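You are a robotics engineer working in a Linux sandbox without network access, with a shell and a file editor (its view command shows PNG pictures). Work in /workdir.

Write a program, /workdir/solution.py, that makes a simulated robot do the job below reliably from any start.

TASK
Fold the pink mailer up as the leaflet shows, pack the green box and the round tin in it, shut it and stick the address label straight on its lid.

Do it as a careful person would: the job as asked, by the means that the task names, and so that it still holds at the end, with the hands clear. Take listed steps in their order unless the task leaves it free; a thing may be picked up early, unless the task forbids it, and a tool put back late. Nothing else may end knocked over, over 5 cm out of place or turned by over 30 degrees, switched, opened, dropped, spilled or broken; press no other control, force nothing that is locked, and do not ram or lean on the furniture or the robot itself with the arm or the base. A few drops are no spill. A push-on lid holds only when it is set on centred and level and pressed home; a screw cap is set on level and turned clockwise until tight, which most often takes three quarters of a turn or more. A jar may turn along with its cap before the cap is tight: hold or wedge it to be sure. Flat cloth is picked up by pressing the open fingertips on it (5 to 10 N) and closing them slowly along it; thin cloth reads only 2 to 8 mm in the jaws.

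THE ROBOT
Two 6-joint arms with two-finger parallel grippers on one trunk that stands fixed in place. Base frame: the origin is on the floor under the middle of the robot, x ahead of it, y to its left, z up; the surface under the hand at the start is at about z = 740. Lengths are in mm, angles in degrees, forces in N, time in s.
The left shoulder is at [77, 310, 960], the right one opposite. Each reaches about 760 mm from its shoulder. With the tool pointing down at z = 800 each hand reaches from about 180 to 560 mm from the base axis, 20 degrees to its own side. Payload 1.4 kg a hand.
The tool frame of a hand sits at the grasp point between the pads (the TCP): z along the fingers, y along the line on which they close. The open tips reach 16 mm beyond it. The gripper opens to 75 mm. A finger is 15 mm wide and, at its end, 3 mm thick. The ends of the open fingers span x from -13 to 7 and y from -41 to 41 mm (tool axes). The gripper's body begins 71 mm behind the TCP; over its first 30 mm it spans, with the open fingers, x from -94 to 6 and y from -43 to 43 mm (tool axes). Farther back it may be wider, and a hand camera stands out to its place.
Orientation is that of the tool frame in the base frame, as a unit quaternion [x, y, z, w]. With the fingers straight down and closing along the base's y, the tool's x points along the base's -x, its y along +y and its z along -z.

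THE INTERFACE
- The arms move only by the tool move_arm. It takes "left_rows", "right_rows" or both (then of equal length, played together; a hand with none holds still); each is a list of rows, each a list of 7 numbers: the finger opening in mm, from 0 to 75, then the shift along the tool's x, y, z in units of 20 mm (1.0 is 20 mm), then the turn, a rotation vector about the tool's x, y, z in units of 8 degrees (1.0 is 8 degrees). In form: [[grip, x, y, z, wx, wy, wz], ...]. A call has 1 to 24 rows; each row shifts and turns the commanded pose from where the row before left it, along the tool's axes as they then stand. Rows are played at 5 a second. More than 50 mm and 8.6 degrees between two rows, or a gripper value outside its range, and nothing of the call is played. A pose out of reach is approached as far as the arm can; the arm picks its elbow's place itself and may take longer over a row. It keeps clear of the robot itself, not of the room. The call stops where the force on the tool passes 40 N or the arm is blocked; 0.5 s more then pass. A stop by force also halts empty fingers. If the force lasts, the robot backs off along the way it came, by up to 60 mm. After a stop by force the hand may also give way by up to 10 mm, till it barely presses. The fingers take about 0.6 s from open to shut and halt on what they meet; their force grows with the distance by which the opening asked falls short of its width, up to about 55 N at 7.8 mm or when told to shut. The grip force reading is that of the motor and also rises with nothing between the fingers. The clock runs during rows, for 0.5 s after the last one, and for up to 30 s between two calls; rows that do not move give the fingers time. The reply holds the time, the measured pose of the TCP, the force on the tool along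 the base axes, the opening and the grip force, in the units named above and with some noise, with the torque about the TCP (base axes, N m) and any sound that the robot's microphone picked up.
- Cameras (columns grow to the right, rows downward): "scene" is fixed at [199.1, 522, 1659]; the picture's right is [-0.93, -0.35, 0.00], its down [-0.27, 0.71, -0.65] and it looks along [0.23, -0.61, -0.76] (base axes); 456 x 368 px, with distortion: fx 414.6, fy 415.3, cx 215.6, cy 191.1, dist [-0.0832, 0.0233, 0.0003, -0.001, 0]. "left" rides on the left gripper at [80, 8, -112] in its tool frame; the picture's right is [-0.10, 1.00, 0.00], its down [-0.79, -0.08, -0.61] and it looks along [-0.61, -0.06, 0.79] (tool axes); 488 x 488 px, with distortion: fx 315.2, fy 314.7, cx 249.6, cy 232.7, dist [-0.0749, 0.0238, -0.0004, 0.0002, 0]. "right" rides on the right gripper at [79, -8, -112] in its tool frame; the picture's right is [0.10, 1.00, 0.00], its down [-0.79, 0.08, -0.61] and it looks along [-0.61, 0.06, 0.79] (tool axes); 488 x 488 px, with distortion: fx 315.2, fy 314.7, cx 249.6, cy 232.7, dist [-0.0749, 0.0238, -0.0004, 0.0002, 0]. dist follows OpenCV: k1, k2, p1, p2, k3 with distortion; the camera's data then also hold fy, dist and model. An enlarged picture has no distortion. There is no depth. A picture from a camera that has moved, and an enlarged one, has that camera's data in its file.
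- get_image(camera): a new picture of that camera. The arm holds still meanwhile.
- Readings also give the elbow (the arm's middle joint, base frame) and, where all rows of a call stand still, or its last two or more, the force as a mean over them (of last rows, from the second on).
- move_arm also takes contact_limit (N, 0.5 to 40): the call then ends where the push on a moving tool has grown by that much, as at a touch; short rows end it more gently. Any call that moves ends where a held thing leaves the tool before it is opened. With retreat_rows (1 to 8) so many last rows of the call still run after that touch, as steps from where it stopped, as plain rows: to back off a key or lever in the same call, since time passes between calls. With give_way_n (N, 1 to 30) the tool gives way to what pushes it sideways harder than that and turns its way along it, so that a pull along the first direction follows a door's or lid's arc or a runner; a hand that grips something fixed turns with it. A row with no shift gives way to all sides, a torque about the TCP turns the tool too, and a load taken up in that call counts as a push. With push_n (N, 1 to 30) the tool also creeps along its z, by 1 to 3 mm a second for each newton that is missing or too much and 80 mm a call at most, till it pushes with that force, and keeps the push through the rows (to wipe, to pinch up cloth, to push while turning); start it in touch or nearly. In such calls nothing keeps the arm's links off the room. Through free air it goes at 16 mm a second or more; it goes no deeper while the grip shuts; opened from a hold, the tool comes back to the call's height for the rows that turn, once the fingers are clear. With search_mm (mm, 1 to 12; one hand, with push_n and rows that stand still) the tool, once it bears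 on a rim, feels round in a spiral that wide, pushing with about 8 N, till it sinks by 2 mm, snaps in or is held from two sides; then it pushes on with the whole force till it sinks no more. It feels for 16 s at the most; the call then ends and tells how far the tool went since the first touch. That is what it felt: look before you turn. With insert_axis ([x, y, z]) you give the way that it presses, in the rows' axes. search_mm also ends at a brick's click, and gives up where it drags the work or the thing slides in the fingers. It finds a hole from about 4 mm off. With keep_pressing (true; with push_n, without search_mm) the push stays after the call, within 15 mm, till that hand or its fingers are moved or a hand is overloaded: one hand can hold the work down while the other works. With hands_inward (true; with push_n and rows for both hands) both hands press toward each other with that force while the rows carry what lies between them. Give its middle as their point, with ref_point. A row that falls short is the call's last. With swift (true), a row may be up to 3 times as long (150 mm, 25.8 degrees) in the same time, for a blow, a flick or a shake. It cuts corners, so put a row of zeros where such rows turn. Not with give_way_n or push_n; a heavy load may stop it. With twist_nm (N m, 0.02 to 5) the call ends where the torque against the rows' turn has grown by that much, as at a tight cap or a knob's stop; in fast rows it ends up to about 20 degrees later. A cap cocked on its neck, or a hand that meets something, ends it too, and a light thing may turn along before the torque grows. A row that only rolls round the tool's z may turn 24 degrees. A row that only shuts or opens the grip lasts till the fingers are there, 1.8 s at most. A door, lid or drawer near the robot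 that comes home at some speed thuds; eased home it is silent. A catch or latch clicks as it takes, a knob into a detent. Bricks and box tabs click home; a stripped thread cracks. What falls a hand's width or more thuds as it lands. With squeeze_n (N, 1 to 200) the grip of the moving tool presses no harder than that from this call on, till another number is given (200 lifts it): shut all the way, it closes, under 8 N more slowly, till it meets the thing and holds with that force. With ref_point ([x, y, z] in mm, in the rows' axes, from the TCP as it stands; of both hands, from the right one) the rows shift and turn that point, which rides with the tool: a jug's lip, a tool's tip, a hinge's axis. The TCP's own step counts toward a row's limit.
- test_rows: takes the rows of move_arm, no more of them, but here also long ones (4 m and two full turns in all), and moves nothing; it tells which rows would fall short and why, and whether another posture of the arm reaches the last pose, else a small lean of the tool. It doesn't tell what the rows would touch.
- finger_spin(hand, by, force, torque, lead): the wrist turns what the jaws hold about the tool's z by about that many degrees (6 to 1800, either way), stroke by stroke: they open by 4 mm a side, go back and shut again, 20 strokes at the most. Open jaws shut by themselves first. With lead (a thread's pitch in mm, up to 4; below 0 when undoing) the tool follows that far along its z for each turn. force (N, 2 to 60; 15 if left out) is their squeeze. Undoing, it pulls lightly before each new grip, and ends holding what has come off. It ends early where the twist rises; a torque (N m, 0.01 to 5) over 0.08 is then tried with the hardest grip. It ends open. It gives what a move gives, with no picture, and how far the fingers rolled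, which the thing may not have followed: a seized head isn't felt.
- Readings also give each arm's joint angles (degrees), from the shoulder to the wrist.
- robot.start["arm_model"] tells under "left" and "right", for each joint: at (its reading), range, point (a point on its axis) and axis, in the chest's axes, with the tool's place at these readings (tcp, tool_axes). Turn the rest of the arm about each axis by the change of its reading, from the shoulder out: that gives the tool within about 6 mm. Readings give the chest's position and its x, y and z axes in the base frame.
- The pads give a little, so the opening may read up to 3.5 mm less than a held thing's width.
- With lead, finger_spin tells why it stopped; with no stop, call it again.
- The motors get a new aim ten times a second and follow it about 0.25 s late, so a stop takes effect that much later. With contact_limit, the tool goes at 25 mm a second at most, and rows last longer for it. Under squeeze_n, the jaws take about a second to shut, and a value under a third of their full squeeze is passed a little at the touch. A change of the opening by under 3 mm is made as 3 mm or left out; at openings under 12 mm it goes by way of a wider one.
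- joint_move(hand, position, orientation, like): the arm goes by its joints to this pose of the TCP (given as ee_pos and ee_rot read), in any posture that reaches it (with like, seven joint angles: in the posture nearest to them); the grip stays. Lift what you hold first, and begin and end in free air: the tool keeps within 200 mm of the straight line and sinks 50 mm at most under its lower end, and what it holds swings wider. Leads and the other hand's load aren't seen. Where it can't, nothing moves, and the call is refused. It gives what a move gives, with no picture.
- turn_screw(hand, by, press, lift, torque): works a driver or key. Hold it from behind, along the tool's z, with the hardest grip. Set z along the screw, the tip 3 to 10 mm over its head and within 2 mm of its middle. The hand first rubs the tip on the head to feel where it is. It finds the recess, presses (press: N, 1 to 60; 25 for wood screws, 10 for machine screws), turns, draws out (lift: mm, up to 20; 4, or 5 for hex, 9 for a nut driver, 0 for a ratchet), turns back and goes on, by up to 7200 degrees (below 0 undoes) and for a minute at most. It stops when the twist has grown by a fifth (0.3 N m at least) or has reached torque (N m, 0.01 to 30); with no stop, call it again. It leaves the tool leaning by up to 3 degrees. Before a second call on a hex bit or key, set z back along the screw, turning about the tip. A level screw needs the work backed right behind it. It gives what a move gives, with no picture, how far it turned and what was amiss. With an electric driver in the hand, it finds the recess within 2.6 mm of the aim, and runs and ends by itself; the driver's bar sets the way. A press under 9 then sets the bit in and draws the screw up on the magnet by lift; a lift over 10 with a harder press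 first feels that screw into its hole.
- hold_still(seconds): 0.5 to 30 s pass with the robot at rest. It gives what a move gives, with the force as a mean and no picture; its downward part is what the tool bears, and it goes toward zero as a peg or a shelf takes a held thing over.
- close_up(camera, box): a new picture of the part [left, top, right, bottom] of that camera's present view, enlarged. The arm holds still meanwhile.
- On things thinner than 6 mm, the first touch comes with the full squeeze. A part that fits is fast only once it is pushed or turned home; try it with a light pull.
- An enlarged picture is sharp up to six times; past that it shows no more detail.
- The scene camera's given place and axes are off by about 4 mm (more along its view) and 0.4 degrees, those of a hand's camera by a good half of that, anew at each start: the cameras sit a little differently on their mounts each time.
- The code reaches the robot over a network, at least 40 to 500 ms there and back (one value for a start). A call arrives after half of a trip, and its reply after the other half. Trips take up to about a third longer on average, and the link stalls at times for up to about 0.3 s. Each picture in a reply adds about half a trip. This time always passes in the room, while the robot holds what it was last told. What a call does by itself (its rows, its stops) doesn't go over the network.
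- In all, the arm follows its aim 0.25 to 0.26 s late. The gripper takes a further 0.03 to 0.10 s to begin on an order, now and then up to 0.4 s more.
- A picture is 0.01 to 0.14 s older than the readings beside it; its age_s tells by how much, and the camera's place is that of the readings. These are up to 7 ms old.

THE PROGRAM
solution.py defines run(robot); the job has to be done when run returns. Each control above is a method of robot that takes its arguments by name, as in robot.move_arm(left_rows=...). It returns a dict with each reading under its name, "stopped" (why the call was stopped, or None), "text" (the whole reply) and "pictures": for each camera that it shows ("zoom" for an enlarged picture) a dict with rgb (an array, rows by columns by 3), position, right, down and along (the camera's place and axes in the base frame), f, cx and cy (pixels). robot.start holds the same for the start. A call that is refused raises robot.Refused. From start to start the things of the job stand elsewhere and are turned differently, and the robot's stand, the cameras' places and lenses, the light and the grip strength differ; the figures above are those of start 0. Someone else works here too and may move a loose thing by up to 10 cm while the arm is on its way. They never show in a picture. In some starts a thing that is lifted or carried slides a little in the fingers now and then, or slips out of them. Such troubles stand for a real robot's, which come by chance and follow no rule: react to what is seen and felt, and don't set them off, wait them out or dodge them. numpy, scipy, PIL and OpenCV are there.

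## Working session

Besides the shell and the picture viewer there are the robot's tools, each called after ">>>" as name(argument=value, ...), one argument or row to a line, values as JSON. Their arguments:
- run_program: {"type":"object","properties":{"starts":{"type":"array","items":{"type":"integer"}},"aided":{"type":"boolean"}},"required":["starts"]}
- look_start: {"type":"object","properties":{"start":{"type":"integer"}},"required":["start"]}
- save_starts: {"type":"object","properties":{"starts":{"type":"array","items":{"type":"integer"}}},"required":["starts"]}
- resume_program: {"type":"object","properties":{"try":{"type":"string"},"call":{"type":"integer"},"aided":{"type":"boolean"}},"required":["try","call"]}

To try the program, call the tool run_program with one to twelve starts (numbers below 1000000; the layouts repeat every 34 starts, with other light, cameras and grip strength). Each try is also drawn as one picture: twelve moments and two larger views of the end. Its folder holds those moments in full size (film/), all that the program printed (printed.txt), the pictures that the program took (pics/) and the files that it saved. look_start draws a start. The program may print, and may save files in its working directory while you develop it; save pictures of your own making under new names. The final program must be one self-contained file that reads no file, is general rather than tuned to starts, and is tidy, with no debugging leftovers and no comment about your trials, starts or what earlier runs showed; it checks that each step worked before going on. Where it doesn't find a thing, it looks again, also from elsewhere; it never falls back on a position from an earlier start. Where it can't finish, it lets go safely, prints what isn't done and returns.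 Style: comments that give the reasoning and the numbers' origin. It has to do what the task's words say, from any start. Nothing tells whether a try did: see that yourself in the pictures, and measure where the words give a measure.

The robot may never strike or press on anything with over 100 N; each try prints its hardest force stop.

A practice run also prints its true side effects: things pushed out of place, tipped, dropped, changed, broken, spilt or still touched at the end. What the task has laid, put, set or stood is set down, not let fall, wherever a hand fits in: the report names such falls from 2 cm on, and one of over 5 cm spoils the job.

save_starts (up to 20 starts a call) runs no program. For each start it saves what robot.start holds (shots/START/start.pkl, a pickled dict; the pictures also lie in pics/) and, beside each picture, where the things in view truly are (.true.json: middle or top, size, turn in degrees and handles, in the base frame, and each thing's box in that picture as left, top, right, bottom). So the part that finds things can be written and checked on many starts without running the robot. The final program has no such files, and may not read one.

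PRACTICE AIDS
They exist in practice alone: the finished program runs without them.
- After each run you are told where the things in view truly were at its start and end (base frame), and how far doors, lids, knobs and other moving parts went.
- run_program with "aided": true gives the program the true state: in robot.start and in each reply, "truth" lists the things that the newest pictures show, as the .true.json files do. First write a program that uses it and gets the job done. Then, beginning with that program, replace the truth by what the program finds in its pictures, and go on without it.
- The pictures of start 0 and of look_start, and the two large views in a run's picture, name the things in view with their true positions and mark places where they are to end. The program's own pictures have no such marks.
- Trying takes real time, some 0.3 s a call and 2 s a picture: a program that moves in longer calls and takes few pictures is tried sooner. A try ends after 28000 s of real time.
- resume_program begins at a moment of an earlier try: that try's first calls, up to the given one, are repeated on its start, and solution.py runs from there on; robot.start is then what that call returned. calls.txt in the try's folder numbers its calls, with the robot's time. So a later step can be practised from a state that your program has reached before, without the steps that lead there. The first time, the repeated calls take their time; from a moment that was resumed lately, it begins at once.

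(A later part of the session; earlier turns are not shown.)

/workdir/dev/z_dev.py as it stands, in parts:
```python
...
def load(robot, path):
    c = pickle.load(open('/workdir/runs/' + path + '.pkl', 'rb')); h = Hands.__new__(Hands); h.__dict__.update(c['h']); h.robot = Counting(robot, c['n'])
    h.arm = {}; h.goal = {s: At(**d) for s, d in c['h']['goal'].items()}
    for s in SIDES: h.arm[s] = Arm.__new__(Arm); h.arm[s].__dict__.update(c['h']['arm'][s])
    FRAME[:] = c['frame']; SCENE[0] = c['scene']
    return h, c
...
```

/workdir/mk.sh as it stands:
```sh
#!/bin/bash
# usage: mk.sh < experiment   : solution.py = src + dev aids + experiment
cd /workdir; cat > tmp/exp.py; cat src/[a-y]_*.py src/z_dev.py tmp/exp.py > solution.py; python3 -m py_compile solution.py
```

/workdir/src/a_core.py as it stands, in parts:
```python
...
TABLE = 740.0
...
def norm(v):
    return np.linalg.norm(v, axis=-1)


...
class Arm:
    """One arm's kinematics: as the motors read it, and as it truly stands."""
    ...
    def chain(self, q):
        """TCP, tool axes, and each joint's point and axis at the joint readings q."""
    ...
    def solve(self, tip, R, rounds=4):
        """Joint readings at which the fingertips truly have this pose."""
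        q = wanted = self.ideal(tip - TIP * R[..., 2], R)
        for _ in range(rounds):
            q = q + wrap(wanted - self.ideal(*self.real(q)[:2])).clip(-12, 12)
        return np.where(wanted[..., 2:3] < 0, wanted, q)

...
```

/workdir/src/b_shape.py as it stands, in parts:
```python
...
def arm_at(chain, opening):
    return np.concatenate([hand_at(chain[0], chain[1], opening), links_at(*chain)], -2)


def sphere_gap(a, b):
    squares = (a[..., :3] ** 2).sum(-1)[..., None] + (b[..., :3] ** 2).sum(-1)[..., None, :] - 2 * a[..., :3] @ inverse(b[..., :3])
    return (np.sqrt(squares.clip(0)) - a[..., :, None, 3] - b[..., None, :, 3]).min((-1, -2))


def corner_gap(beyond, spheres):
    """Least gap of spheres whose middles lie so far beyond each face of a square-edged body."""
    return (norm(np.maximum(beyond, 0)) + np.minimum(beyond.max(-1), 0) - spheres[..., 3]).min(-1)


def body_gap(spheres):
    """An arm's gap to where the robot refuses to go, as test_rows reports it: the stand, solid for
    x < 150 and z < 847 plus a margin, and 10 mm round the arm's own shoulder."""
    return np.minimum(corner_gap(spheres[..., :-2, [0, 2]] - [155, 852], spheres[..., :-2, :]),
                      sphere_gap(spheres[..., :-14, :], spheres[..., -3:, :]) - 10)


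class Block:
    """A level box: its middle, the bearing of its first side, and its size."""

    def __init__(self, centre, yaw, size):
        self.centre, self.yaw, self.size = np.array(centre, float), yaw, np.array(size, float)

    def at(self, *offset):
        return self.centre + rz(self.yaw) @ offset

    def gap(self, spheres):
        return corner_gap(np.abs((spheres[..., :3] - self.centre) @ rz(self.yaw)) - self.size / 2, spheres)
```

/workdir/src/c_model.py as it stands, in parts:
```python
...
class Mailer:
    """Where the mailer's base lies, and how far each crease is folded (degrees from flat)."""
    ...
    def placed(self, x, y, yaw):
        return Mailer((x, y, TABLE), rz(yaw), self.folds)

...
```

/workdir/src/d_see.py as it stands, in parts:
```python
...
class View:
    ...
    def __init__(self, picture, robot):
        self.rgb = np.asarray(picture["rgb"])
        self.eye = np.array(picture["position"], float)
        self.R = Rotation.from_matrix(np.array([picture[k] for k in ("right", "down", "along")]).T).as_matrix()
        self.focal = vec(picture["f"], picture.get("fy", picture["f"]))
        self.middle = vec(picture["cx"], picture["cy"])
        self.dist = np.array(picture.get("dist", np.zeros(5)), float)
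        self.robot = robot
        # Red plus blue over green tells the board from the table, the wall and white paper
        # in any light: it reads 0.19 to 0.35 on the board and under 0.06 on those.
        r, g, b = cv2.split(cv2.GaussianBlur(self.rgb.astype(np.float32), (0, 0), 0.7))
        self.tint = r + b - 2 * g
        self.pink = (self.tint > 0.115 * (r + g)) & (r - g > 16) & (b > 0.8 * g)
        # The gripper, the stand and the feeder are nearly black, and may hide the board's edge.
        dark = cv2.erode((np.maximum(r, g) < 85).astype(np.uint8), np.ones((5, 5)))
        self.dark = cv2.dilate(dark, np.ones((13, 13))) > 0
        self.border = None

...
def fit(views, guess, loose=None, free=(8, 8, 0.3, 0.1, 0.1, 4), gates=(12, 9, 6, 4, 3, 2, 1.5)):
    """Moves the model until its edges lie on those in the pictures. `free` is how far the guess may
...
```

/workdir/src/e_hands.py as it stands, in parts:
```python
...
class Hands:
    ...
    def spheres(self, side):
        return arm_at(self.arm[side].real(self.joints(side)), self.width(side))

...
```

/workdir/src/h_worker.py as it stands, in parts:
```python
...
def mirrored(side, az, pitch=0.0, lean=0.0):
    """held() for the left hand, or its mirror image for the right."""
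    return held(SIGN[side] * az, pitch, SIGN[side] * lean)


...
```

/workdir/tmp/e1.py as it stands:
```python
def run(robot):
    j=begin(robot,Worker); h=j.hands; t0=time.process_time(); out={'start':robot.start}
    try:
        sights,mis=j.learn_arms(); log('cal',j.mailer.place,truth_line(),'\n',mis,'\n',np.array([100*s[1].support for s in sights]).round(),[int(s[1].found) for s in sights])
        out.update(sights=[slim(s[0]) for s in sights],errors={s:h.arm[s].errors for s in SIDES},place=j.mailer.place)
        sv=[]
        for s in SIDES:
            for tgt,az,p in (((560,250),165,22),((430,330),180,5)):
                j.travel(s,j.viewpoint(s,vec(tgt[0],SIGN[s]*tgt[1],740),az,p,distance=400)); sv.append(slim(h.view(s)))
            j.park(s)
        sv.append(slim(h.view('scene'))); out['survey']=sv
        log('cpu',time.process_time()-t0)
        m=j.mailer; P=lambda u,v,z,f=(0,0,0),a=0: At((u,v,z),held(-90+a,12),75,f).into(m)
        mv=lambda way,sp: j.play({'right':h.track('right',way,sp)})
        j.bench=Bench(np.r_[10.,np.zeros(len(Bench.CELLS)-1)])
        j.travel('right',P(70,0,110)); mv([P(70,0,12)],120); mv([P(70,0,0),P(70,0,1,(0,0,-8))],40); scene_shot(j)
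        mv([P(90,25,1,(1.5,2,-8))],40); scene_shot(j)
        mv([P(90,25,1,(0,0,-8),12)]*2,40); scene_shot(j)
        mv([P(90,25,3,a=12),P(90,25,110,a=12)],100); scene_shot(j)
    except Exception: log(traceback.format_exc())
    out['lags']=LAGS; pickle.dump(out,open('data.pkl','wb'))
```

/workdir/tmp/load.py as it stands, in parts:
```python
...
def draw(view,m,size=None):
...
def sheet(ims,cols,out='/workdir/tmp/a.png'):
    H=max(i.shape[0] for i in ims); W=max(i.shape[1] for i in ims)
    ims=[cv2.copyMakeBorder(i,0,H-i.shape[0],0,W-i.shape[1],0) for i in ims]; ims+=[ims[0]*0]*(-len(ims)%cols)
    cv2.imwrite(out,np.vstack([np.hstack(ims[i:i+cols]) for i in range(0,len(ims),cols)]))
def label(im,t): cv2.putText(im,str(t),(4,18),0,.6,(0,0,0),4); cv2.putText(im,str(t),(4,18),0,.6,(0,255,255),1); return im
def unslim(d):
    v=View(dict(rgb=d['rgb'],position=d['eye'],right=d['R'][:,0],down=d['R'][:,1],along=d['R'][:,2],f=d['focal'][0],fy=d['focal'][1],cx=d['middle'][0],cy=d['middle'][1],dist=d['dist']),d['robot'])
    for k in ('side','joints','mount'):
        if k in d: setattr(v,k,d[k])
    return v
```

```bash
cd /workdir; for s in 37 53 65; do echo == $s; grep -A2 '^cal' runs/077_start$s/log.txt | cut -c1-200; tail -n 14 runs/077_start$s/log.txt | cut -c1-220; done
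```

```text
== 37
cal [303.  -17.8 -21.6] [308. -16. -21.] tilt 0  
 [2.6 2.5 1.7 2.7 1.  1.7 0.9 1.7 0.7 1.8 1.5 1.  3.6 2.1 2.1 1.8 2.7] 
 [90. 83. 58. 90. 65. 78. 28. 48. 67. 64. 55. 86. 96. 77. 65. 92. 94. 98. 93. 95. 50. 90.] [145, 166, 92, 71, 96, 123, 41, 58, 109, 122, 96, 119, 115, 115, 109, 135, 145, 154, 171, 174, 87, 167]
#55 82.2 _run_code/travel R4 at [ 186.4 -225.1  187. ] d [-4.6 -4.7 -0.4] r [0.1 0.2 0.3] F [-7.1 -0.2 -2.4] 
#57 84.5 _run_code/travel R3 at [ 133.7 -281.5  228.5] d [-2.5  0.4  0.7] r [ 0.3 -0.   0.3] F [-1.3  0.6 -2.3] 
#59 86.7 park/travel R2 at [ 105.4 -357.9  222. ] d [-1.2  0.3  2. ] r [-0.5  0.5  0.2] F [3.6 1.  1.4] 
cpu 7.849684988
#61 90.2 _run_code/travel R9 at [ 72.1  -1.9 108.5] d [ 2.1 -1.9 -1.5] r [-0.1 -0.1 -0.2] F [-1.8 -1.8  1.1] 
#62 92.2 _run_module_as_main/_run_code R5 at [69.5 -1.3 13.5] d [-0.5 -1.3  1.5] r [ 0.1 -0.2 -0. ] F [ 0.7 -0.6  1.1] 
#63 94.4 _run_module_as_main/_run_code R6 at [70.3 -1.9  1.9] d [ 0.3 -1.9  0.9] r [-0.3  0.2 -0.2] F [-2.  -4.1  8.6] 
#64   >>  [308. -16. -21.] tilt 0 
#65 97.1 _run_module_as_main/_run_code R5 at [87.3 16.6  2. ] d [-2.7 -8.4  1. ] r [-1.8  0.1 -0.6] F [-4.7 -7.2  8.4] 
#66   >>  [326.  -7. -21.] tilt 0 
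#67 99.4 _run_module_as_main/_run_code R3 at [87.3 11.1  1.7] d [ -2.7 -13.9   0.7] r [-3.2  0.2 -1. ] F [0.5 2.3 6.8] 
#68   >>  [327.  -7. -20.] tilt 0 
#69 103.0 _run_module_as_main/_run_code R10 at [ 90.8  22.5 105.4] d [ 0.8 -2.5 -4.6] r [-0.8 -0.3 -0.3] F [-2.8 -3.6 -0.7] 
#70   >>  [328.  -6. -20.] tilt 0 
== 53
Traceback (most recent call last):
  File "solution.py", line 916, in run
    sights,mis=j.learn_arms(); log('cal',j.mailer.place,truth_line(),'\n',mis,'\n',np.array([100*s[1].support for s in sights]).round(),[int(s[1].found) for s in sights])
               ~~~~~~~~~~~~^^
  File "solution.py", line 841, in learn_arms
    self.travel(side, self.viewpoint(side, self.mailer.at(45, 0, 0), *pose))
    ~~~~~~~~~~~^^^^^^^^^^^^^^^^^^^^^^^^^^^^^^^^^^^^^^^^^^^^^^^^^^^^^^^^^^^^^
  File "solution.py", line 779, in travel
    self.play({side: Track(arm, [At(*pose) for pose in zip(p + TIP * R[..., 2], R, grip)][:-1] + [goal.off()], q)})
    ~~~~~~~~~^^^^^^^^^^^^^^^^^^^^^^^^^^^^^^^^^^^^^^^^^^^^^^^^^^^^^^^^^^^^^^^^^^^^^^^^^^^^^^^^^^^^^^^^^^^^^^^^^^^^^^
  File "solution.py", line 747, in play
    raise Failed(why)
<run_path>.Failed: out of reach, approached as far as the arm can: row 6 (row 6: the arm would meet the robot's body; short by 27.0 mm and 6.0 degrees)

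== 65
cal [219.3 100.4   3.1] [222.  97.   2.] tilt 0  
 [1.9 1.9 2.3 1.8 0.9 1.4 1.1 2.2 1.9 1.9 1.6 1.3 1.  1.  1.1 1.7 1.5 1.2 1.4 0.8 1.3 1.6] 
 [ 97.  91.  97.  98.  99.  98. 100.  98.  98.  97.  96.  93.  97.  92.  94.  95.  96.  98.  98.  95.  95.  82.] [141, 158, 114, 99, 95, 132, 138, 123, 127, 62, 117, 135, 115, 107, 146, 128, 119, 132,
#55 71.4 _run_code/travel R7 at [ 154.8 -402.6  187.8] d [-3.5  0.1  0.5] r [-0.1  0.3 -0.2] F [-0.1  1.   1.4] 
#57 73.2 _run_code/travel R3 at [  80.9 -432.9  226.6] d [-1.9  2.7 -1.1] r [0.1 0.2 0.5] F [-5.1 -0.3 -3.5] 
#59 74.9 park/travel R2 at [  25.1 -492.2  218.9] d [ 1.2  0.3 -1.1] r [-0.1  0.2  0. ] F [ 4.7 -0.9  3. ] 
cpu 7.54932162
#61 78.4 _run_code/travel R12 at [ 68.2  -0.7 108.7] d [-1.8 -0.7 -1.3] r [-0.  -0.1 -0.3] F [-7.9 -9.5 -1. ] 
#62 80.2 _run_module_as_main/_run_code R5 at [71.   1.4 15.7] d [1.  1.4 3.7] r [ 0.  -0.1 -0.3] F [-0.8  0.6  1.8] 
#63 82.1 _run_module_as_main/_run_code R6 at [69.5  0.3  2. ] d [-0.5  0.3  1. ] r [ 0.  -0.   0.1] F [-1.4 -2.2  7.8] 
#64   >>  [222.  97.   2.] tilt 0 
#65 84.3 _run_module_as_main/_run_code R5 at [86.3 18.2  1.4] d [-3.7 -6.8  0.4] r [-2.   0.3 -0.5] F [-2.3 -1.8  5.4] 
#66   >>  [235. 112.   2.] tilt 0 
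#67 86.0 _run_module_as_main/_run_code R3 at [86.5 12.9  2.1] d [ -3.5 -12.1   1.1] r [-3.   0.1 -1.1] F [ 0.8  1.  10. ] 
#68   >>  [235. 113.   3.] tilt 0 
#69 89.2 _run_module_as_main/_run_code R10 at [ 90.6  23.8 108.9] d [ 0.6 -1.2 -1.1] r [-0.4 -0.3 -0.2] F [ -7.2 -10.1  -1.8] 
#70   >>  [236. 114.   3.] tilt 0 
```

```bash
cd /workdir; tail -n 22 runs/077_start53/log.txt | head -8 | cut -c1-220; cat > tmp/t.py <<'E'
exec(open('tmp/load.py').read())
D=pickle.load(open('runs/077_start37/data.pkl','rb'))
m=Mailer((0,0,TABLE),np.eye(3)).placed(*D['place'])
ims=[]
for k in (0,2,3,4,6,7,8,9,10,14,20,21):
    v=unslim(D['sights'][k]); f=fit([v],m,free=(25,25,25,5,5,5)); ims.append(label(draw(v,f,480),f'{k} {f.support:.2f}'))
sheet(ims,4)
E
python3 tmp/t.py; tail -4 runs/077_start53/calls.txt | cut -c1-600
```

```text
#24 29.5 learn_arms/travel L5 at [ -2.8 103.9 152.5] d [ 0.6 -0.2 -0.1] r [ 0.3 -0.1  0. ] F [ 1.4 -2.6  3. ] 
#26 33.4 park/travel L8 at [175.5 303.2 216.7] d [ 1.4 -2.5 -3.3] r [-0.1 -0.1 -0.2] F [-3.7 -0.6 -4.1] 
#27 35.7 learn_arms/travel R7 at [  40.4 -199.8  131.6] d [-0.9  1.8 -1.4] r [-0.2 -0.2 -0.1] F [-6.8  1.6 -0.9] 
#29 37.9 learn_arms/travel R4 at [   8.  -102.   146.2] d [-0.1  2.4  0.3] r [ 0.2 -0.5  0.1] F [ 3.7 -0.2 -0.1] 
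#31 40.1 learn_arms/travel R4 at [ 44.  -96.7 163. ] d [-0.8  0.2 -1.5] r [-0.1  0.7 -0.5] F [-2. -1. -2.] 
#33 42.3 learn_arms/travel R4 at [ -78.2 -118.3  169.6] d [ 0.5  0.5 -0.5] r [0.  0.1 0. ] F [3.3 1.1 1.6] 
    ! right hand out of reach, approached as far as the arm can: row 6 (row 6: the arm would meet the robot's body; short by 27.0 mm and 6.0 degrees)
#37 47.0 learn_arms/travel R6 at [-122.    -6.1  169.5] d [ 12.3 -22.1   8.4] r [3.  5.5 0.5] F [1.1 1.1 1.2] out of reach, approached as far as the arm can: row 6 (row 6: the arm would meet the robot's body; short by 27
34 42.6 s get_image
35 44.9 s move_arm
36 45.9 s joint_move
37 47.0 s joint_move
```

View /workdir/tmp/a.png

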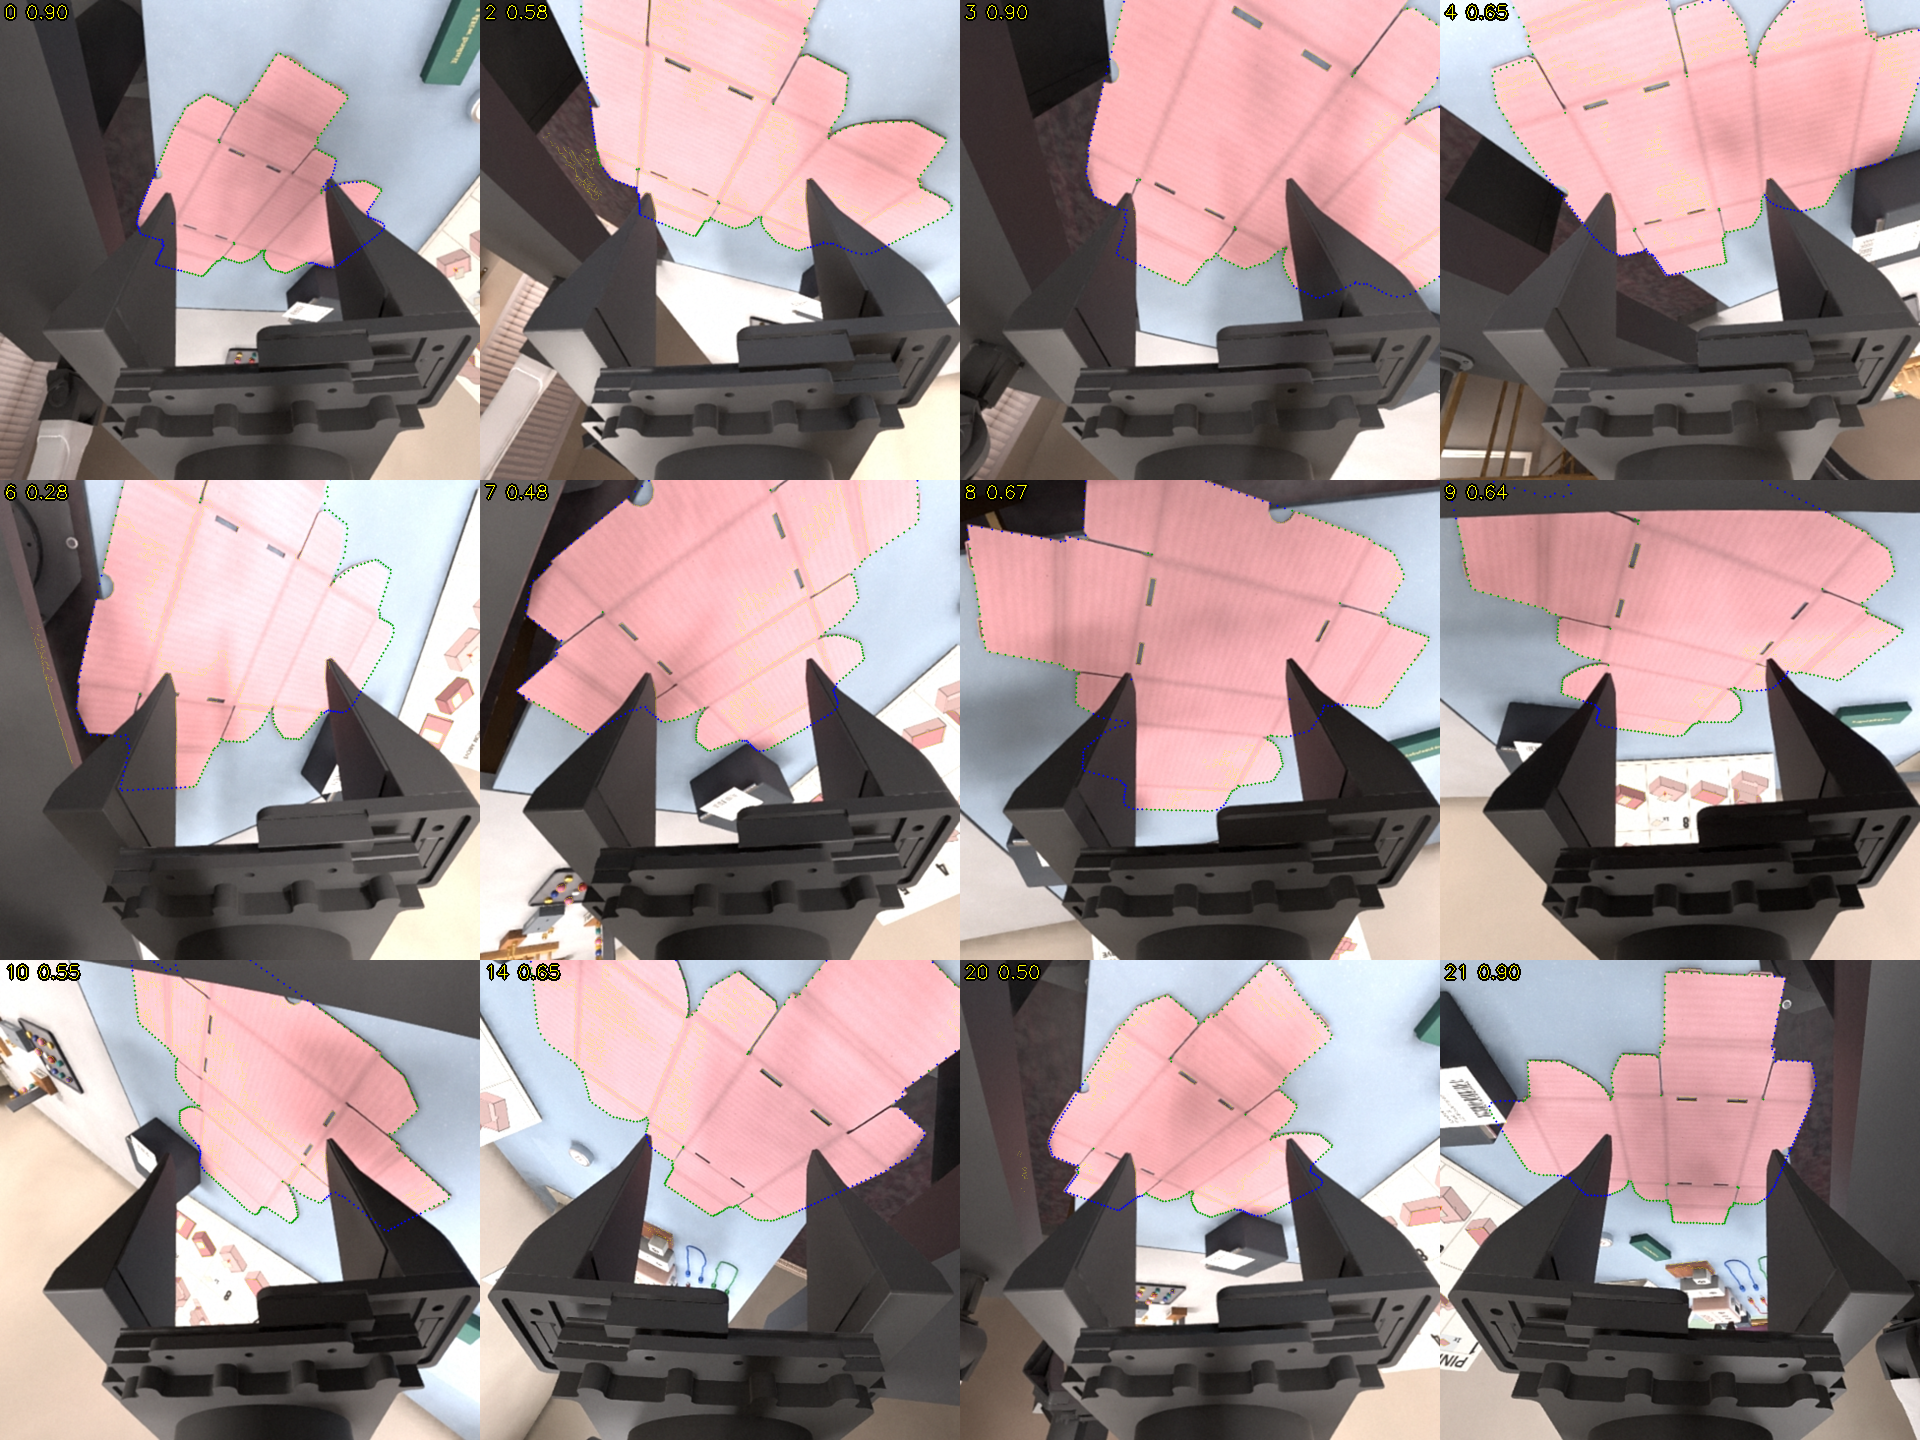

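```bash
cd /workdir; cat > tmp/t.py <<'E'
exec(open('tmp/load.py').read())
D=pickle.load(open('runs/077_start37/data.pkl','rb'))
v=unslim(D['sights'][6])
for x,y in ((250,100),(360,150),(380,120),(150,150),(420,60),(450,200),(300,280),(20,100),(70,200)): print((x,y),v.rgb[y-2:y+3,x-2:x+3].mean((0,1)))
st=pickle.load(open('runs/077_start53/data.pkl','rb'))['start']; a=Arm(st,'right')
m=Mailer((0,0,TABLE),np.eye(3)).placed(222.8,42,22)
for p in ((-122,-6.1,169.5),(-134.2,17,161.1)):
  for lean in (39,45):
    R=mirrored('right',100,0,lean); q=a.solve(m.at(*p),R); S=arm_at(a.chain(q),75.); d=norm(S[:,:2])-S[:,3]; k=d.argmin(); print(q,k,len(S),S[k],d[k],body_gap(S))
E
python3 tmp/t.py
```

```text
(250, 100) [254.12 229.12 235.36]
(360, 150) [254.32 232.4  237.2 ]
(380, 120) [254.32 244.16 250.4 ]
(150, 150) [254.6  209.4  215.96]
(420, 60) [233.88 249.28 254.28]
(450, 200) [254.36 254.36 254.12]
(300, 280) [179.56 191.24 206.76]
(20, 100) [105.8   88.88  89.84]
(70, 200) [32.84 26.64 27.04]
[ 98.33  25.49  94.95  73.32 126.18  22.82] 103 111 [  15.58    3.38 1160.7    36.  ] -20.0537833742899 35.54766692270937
[100.48  28.72  93.52  76.45 131.01  27.49] 103 111 [   2.04   13.28 1148.5    36.  ] -22.56605915287375 32.277436029516934
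[100.97  30.76  89.    75.83 125.5   25.97] 102 111 [   4.05  -11.45 1168.23   36.  ] -23.854552164329196 27.56221568805563
[102.97  34.21  86.98  79.49 130.15  30.56] 102 111 [  -8.9    -1.01 1156.22   36.  ] -27.04619050999475 24.30432971860182
```

```bash
cd /workdir; python3 - <<'E'
s=open('src/b_shape.py').read()
a=s.index('def body_gap'); b=s.index('class Block')
s=s[:a]+'''def body_gap(spheres):
    """An arm's gap to where the robot refuses to go, as test_rows reports it: the stand (x < 155 and
    z < 852), the post on its axis, and 10 mm round the arm's own shoulder."""
    return np.min([corner_gap(spheres[..., :-2, [0, 2]] - [155, 852], spheres[..., :-2, :]),
                   (norm(spheres[..., :2]) - spheres[..., 3]).min(-1),
                   sphere_gap(spheres[..., :-14, :], spheres[..., -3:, :]) - 10], 0)


'''+s[b:]
open('src/b_shape.py','w').write(s)
s=open('src/d_see.py').read()
s=s.replace('''        # in any light: it reads 0.19 to 0.35 on the board and under 0.06 on those.
''','''        # in any light: it reads 0.19 to 0.35 of red plus green on the board and under 0.06 on those.
        # In an overexposed picture red cannot pass 255, which leaves less of the difference.
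''')
s=s.replace('''        self.pink = (self.tint > 0.115 * (r + g)) & (r - g > 16) & (b > 0.8 * g)
''','''        room = 0.62 * np.maximum(255 - g, 9)
        self.pink = (self.tint > np.minimum(0.115 * (r + g), room)) & (r - g > np.minimum(18, room)) & (b > 0.8 * g)
''')
open('src/d_see.py','w').write(s)
s=open('tmp/e1.py').read()
a=s.index("        m=j.mailer; P="); b=s.index("    except Exception")
open('tmp/e1.py','w').write(s[:a]+s[b:])
E
cat > tmp/t.py <<'E'
exec(open('tmp/load.py').read())
for r in ('077_start37','077_start65'):
  D=pickle.load(open(f'runs/{r}/data.pkl','rb'))
  m=Mailer((0,0,TABLE),np.eye(3)).placed(*D['place'])
  print([round(fit([unslim(s)],m,free=(25,25,25,5,5,5)).support*100) for s in D['sights']])
E
python3 tmp/t.py; ./mk.sh < tmp/e1.py; python3 - <<'E'
import json
for n in range(34):
    T={t['name']:t for c in('scene','left','right') for t in json.load(open(f'/workdir/shots/{n}/pics/000_{c}.true.json'))['things']}
    f=lambda k: (tuple(round(x) for x in T[k]['centre'][:2])+(round(T[k].get('yaw',0)+(90 if k=='pink mailer' else 0)),)) if k in T else None
    print(n,f('pink mailer'),'box',f('green box'),'tin',f('round tin')[:2] if f('round tin') else None,'label',f('address label'))
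E
```

```text
[91, 85, 92, 92, 95, 96, 94, 98, 96, 96, 95, 86, 96, 95, 98, 94, 95, 98, 98, 95, 93, 90]
[99, 91, 97, 98, 99, 98, 100, 99, 98, 97, 97, 93, 97, 93, 94, 97, 96, 99, 98, 95, 96, 82]
0 (363, -50, 19) box (606, 183, -89) tin (441, 180) label (565, -370, -96)
1 (381, -84, 16) box (426, 186, -1) tin (552, 274) label (527, -247, -91)
2 (346, 55, 3) box (425, 331, 131) tin (609, 404) label (477, -170, -73)
3 (308, -15, -21) box (514, 250, 96) tin (596, 182) label (483, -226, -105)
4 (359, -36, -9) box (570, 184, -32) tin (362, 266) label (499, -314, -103)
5 (338, -79, 2) box (502, 187, -137) tin (325, 218) label (443, -295, -103)
6 (361, 15, -12) box (520, 198, -87) tin (606, 348) label (531, -266, -78)
7 (248, 101, 1) box (447, 350, 48) tin (390, 248) label (369, -230, -97)
8 (341, 7, 5) box (580, 238, 89) tin (431, 259) label (522, -184, -100)
9 (269, 58, 11) box (514, 303, -47) tin (415, 272) label (431, -188, -107)
10 (318, -14, 29) box (331, 224, 104) tin (469, 269) label (389, -299, -103)
11 (254, 8, -9) box (299, 326, 64) tin (427, 235) label (467, -218, -71)
12 (287, 158, -14) box (622, 277, -11) tin (440, 356) label (458, -166, -88)
13 (387, -132, -2) box (576, 78, -14) tin (566, 206) label (519, -357, -72)
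14 (321, -39, 4) box (362, 203, -12) tin (467, 218) label (453, -302, -99)
15 (292, 85, -9) box (476, 333, 50) tin (327, 390) label (400, -173, -104)
16 (367, 27, 2) box (564, 251, -98) tin (359, 327) label (520, -229, -92)
17 (341, 26, -20) box (685, 156, 10) tin (513, 249) label (522, -232, -89)
18 (361, 5, -10) box (558, 310, 7) tin (490, 207) label (533, -210, -103)
19 (223, 42, 22) box (405, 283, 177) tin (439, 360) label (433, -193, -108)
20 (311, -7, -17) box (494, 173, 19) tin (612, 70) label (498, -279, -113)
21 (291, -22, -6) box (252, 284, 143) tin (589, 294) label (416, -275, -101)
22 (263, 41, -8) box (448, 240, -8) tin (383, 351) label (470, -242, -93)
23 (313, -69, -18) box (476, 231, -79) tin (592, 221) label (464, -284, -112)
24 (232, 50, -2) box (560, 126, -105) tin (586, 279) label (473, -257, -61)
25 (285, 62, -21) box (426, 304, -15) tin (571, 246) label (437, -203, -115)
26 (415, 54, 38) box (658, 354, 125) tin (374, 332) label (570, -231, -69)
27 (245, 32, 20) box (495, 322, -170) tin (565, 203) label (394, -195, -90)
28 (358, -22, 31) box (560, 218, 161) tin (510, 322) label (539, -182, -86)
29 (343, 20, 4) box (640, 177, 2) tin (502, 313) label (569, -251, -86)
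30 (350, -115, 15) box (278, 175, -81) tin (413, 131) label (469, -290, -118)
31 (222, 97, 2) box (359, 336, 109) tin (505, 323) label (429, -215, -70)
32 (291, -116, 17) box (395, 136, -163) tin (499, 190) label (418, -318, -84)
33 (314, 82, 14) box (545, 356, 40) tin (432, 307) label (468, -134, -117)
```

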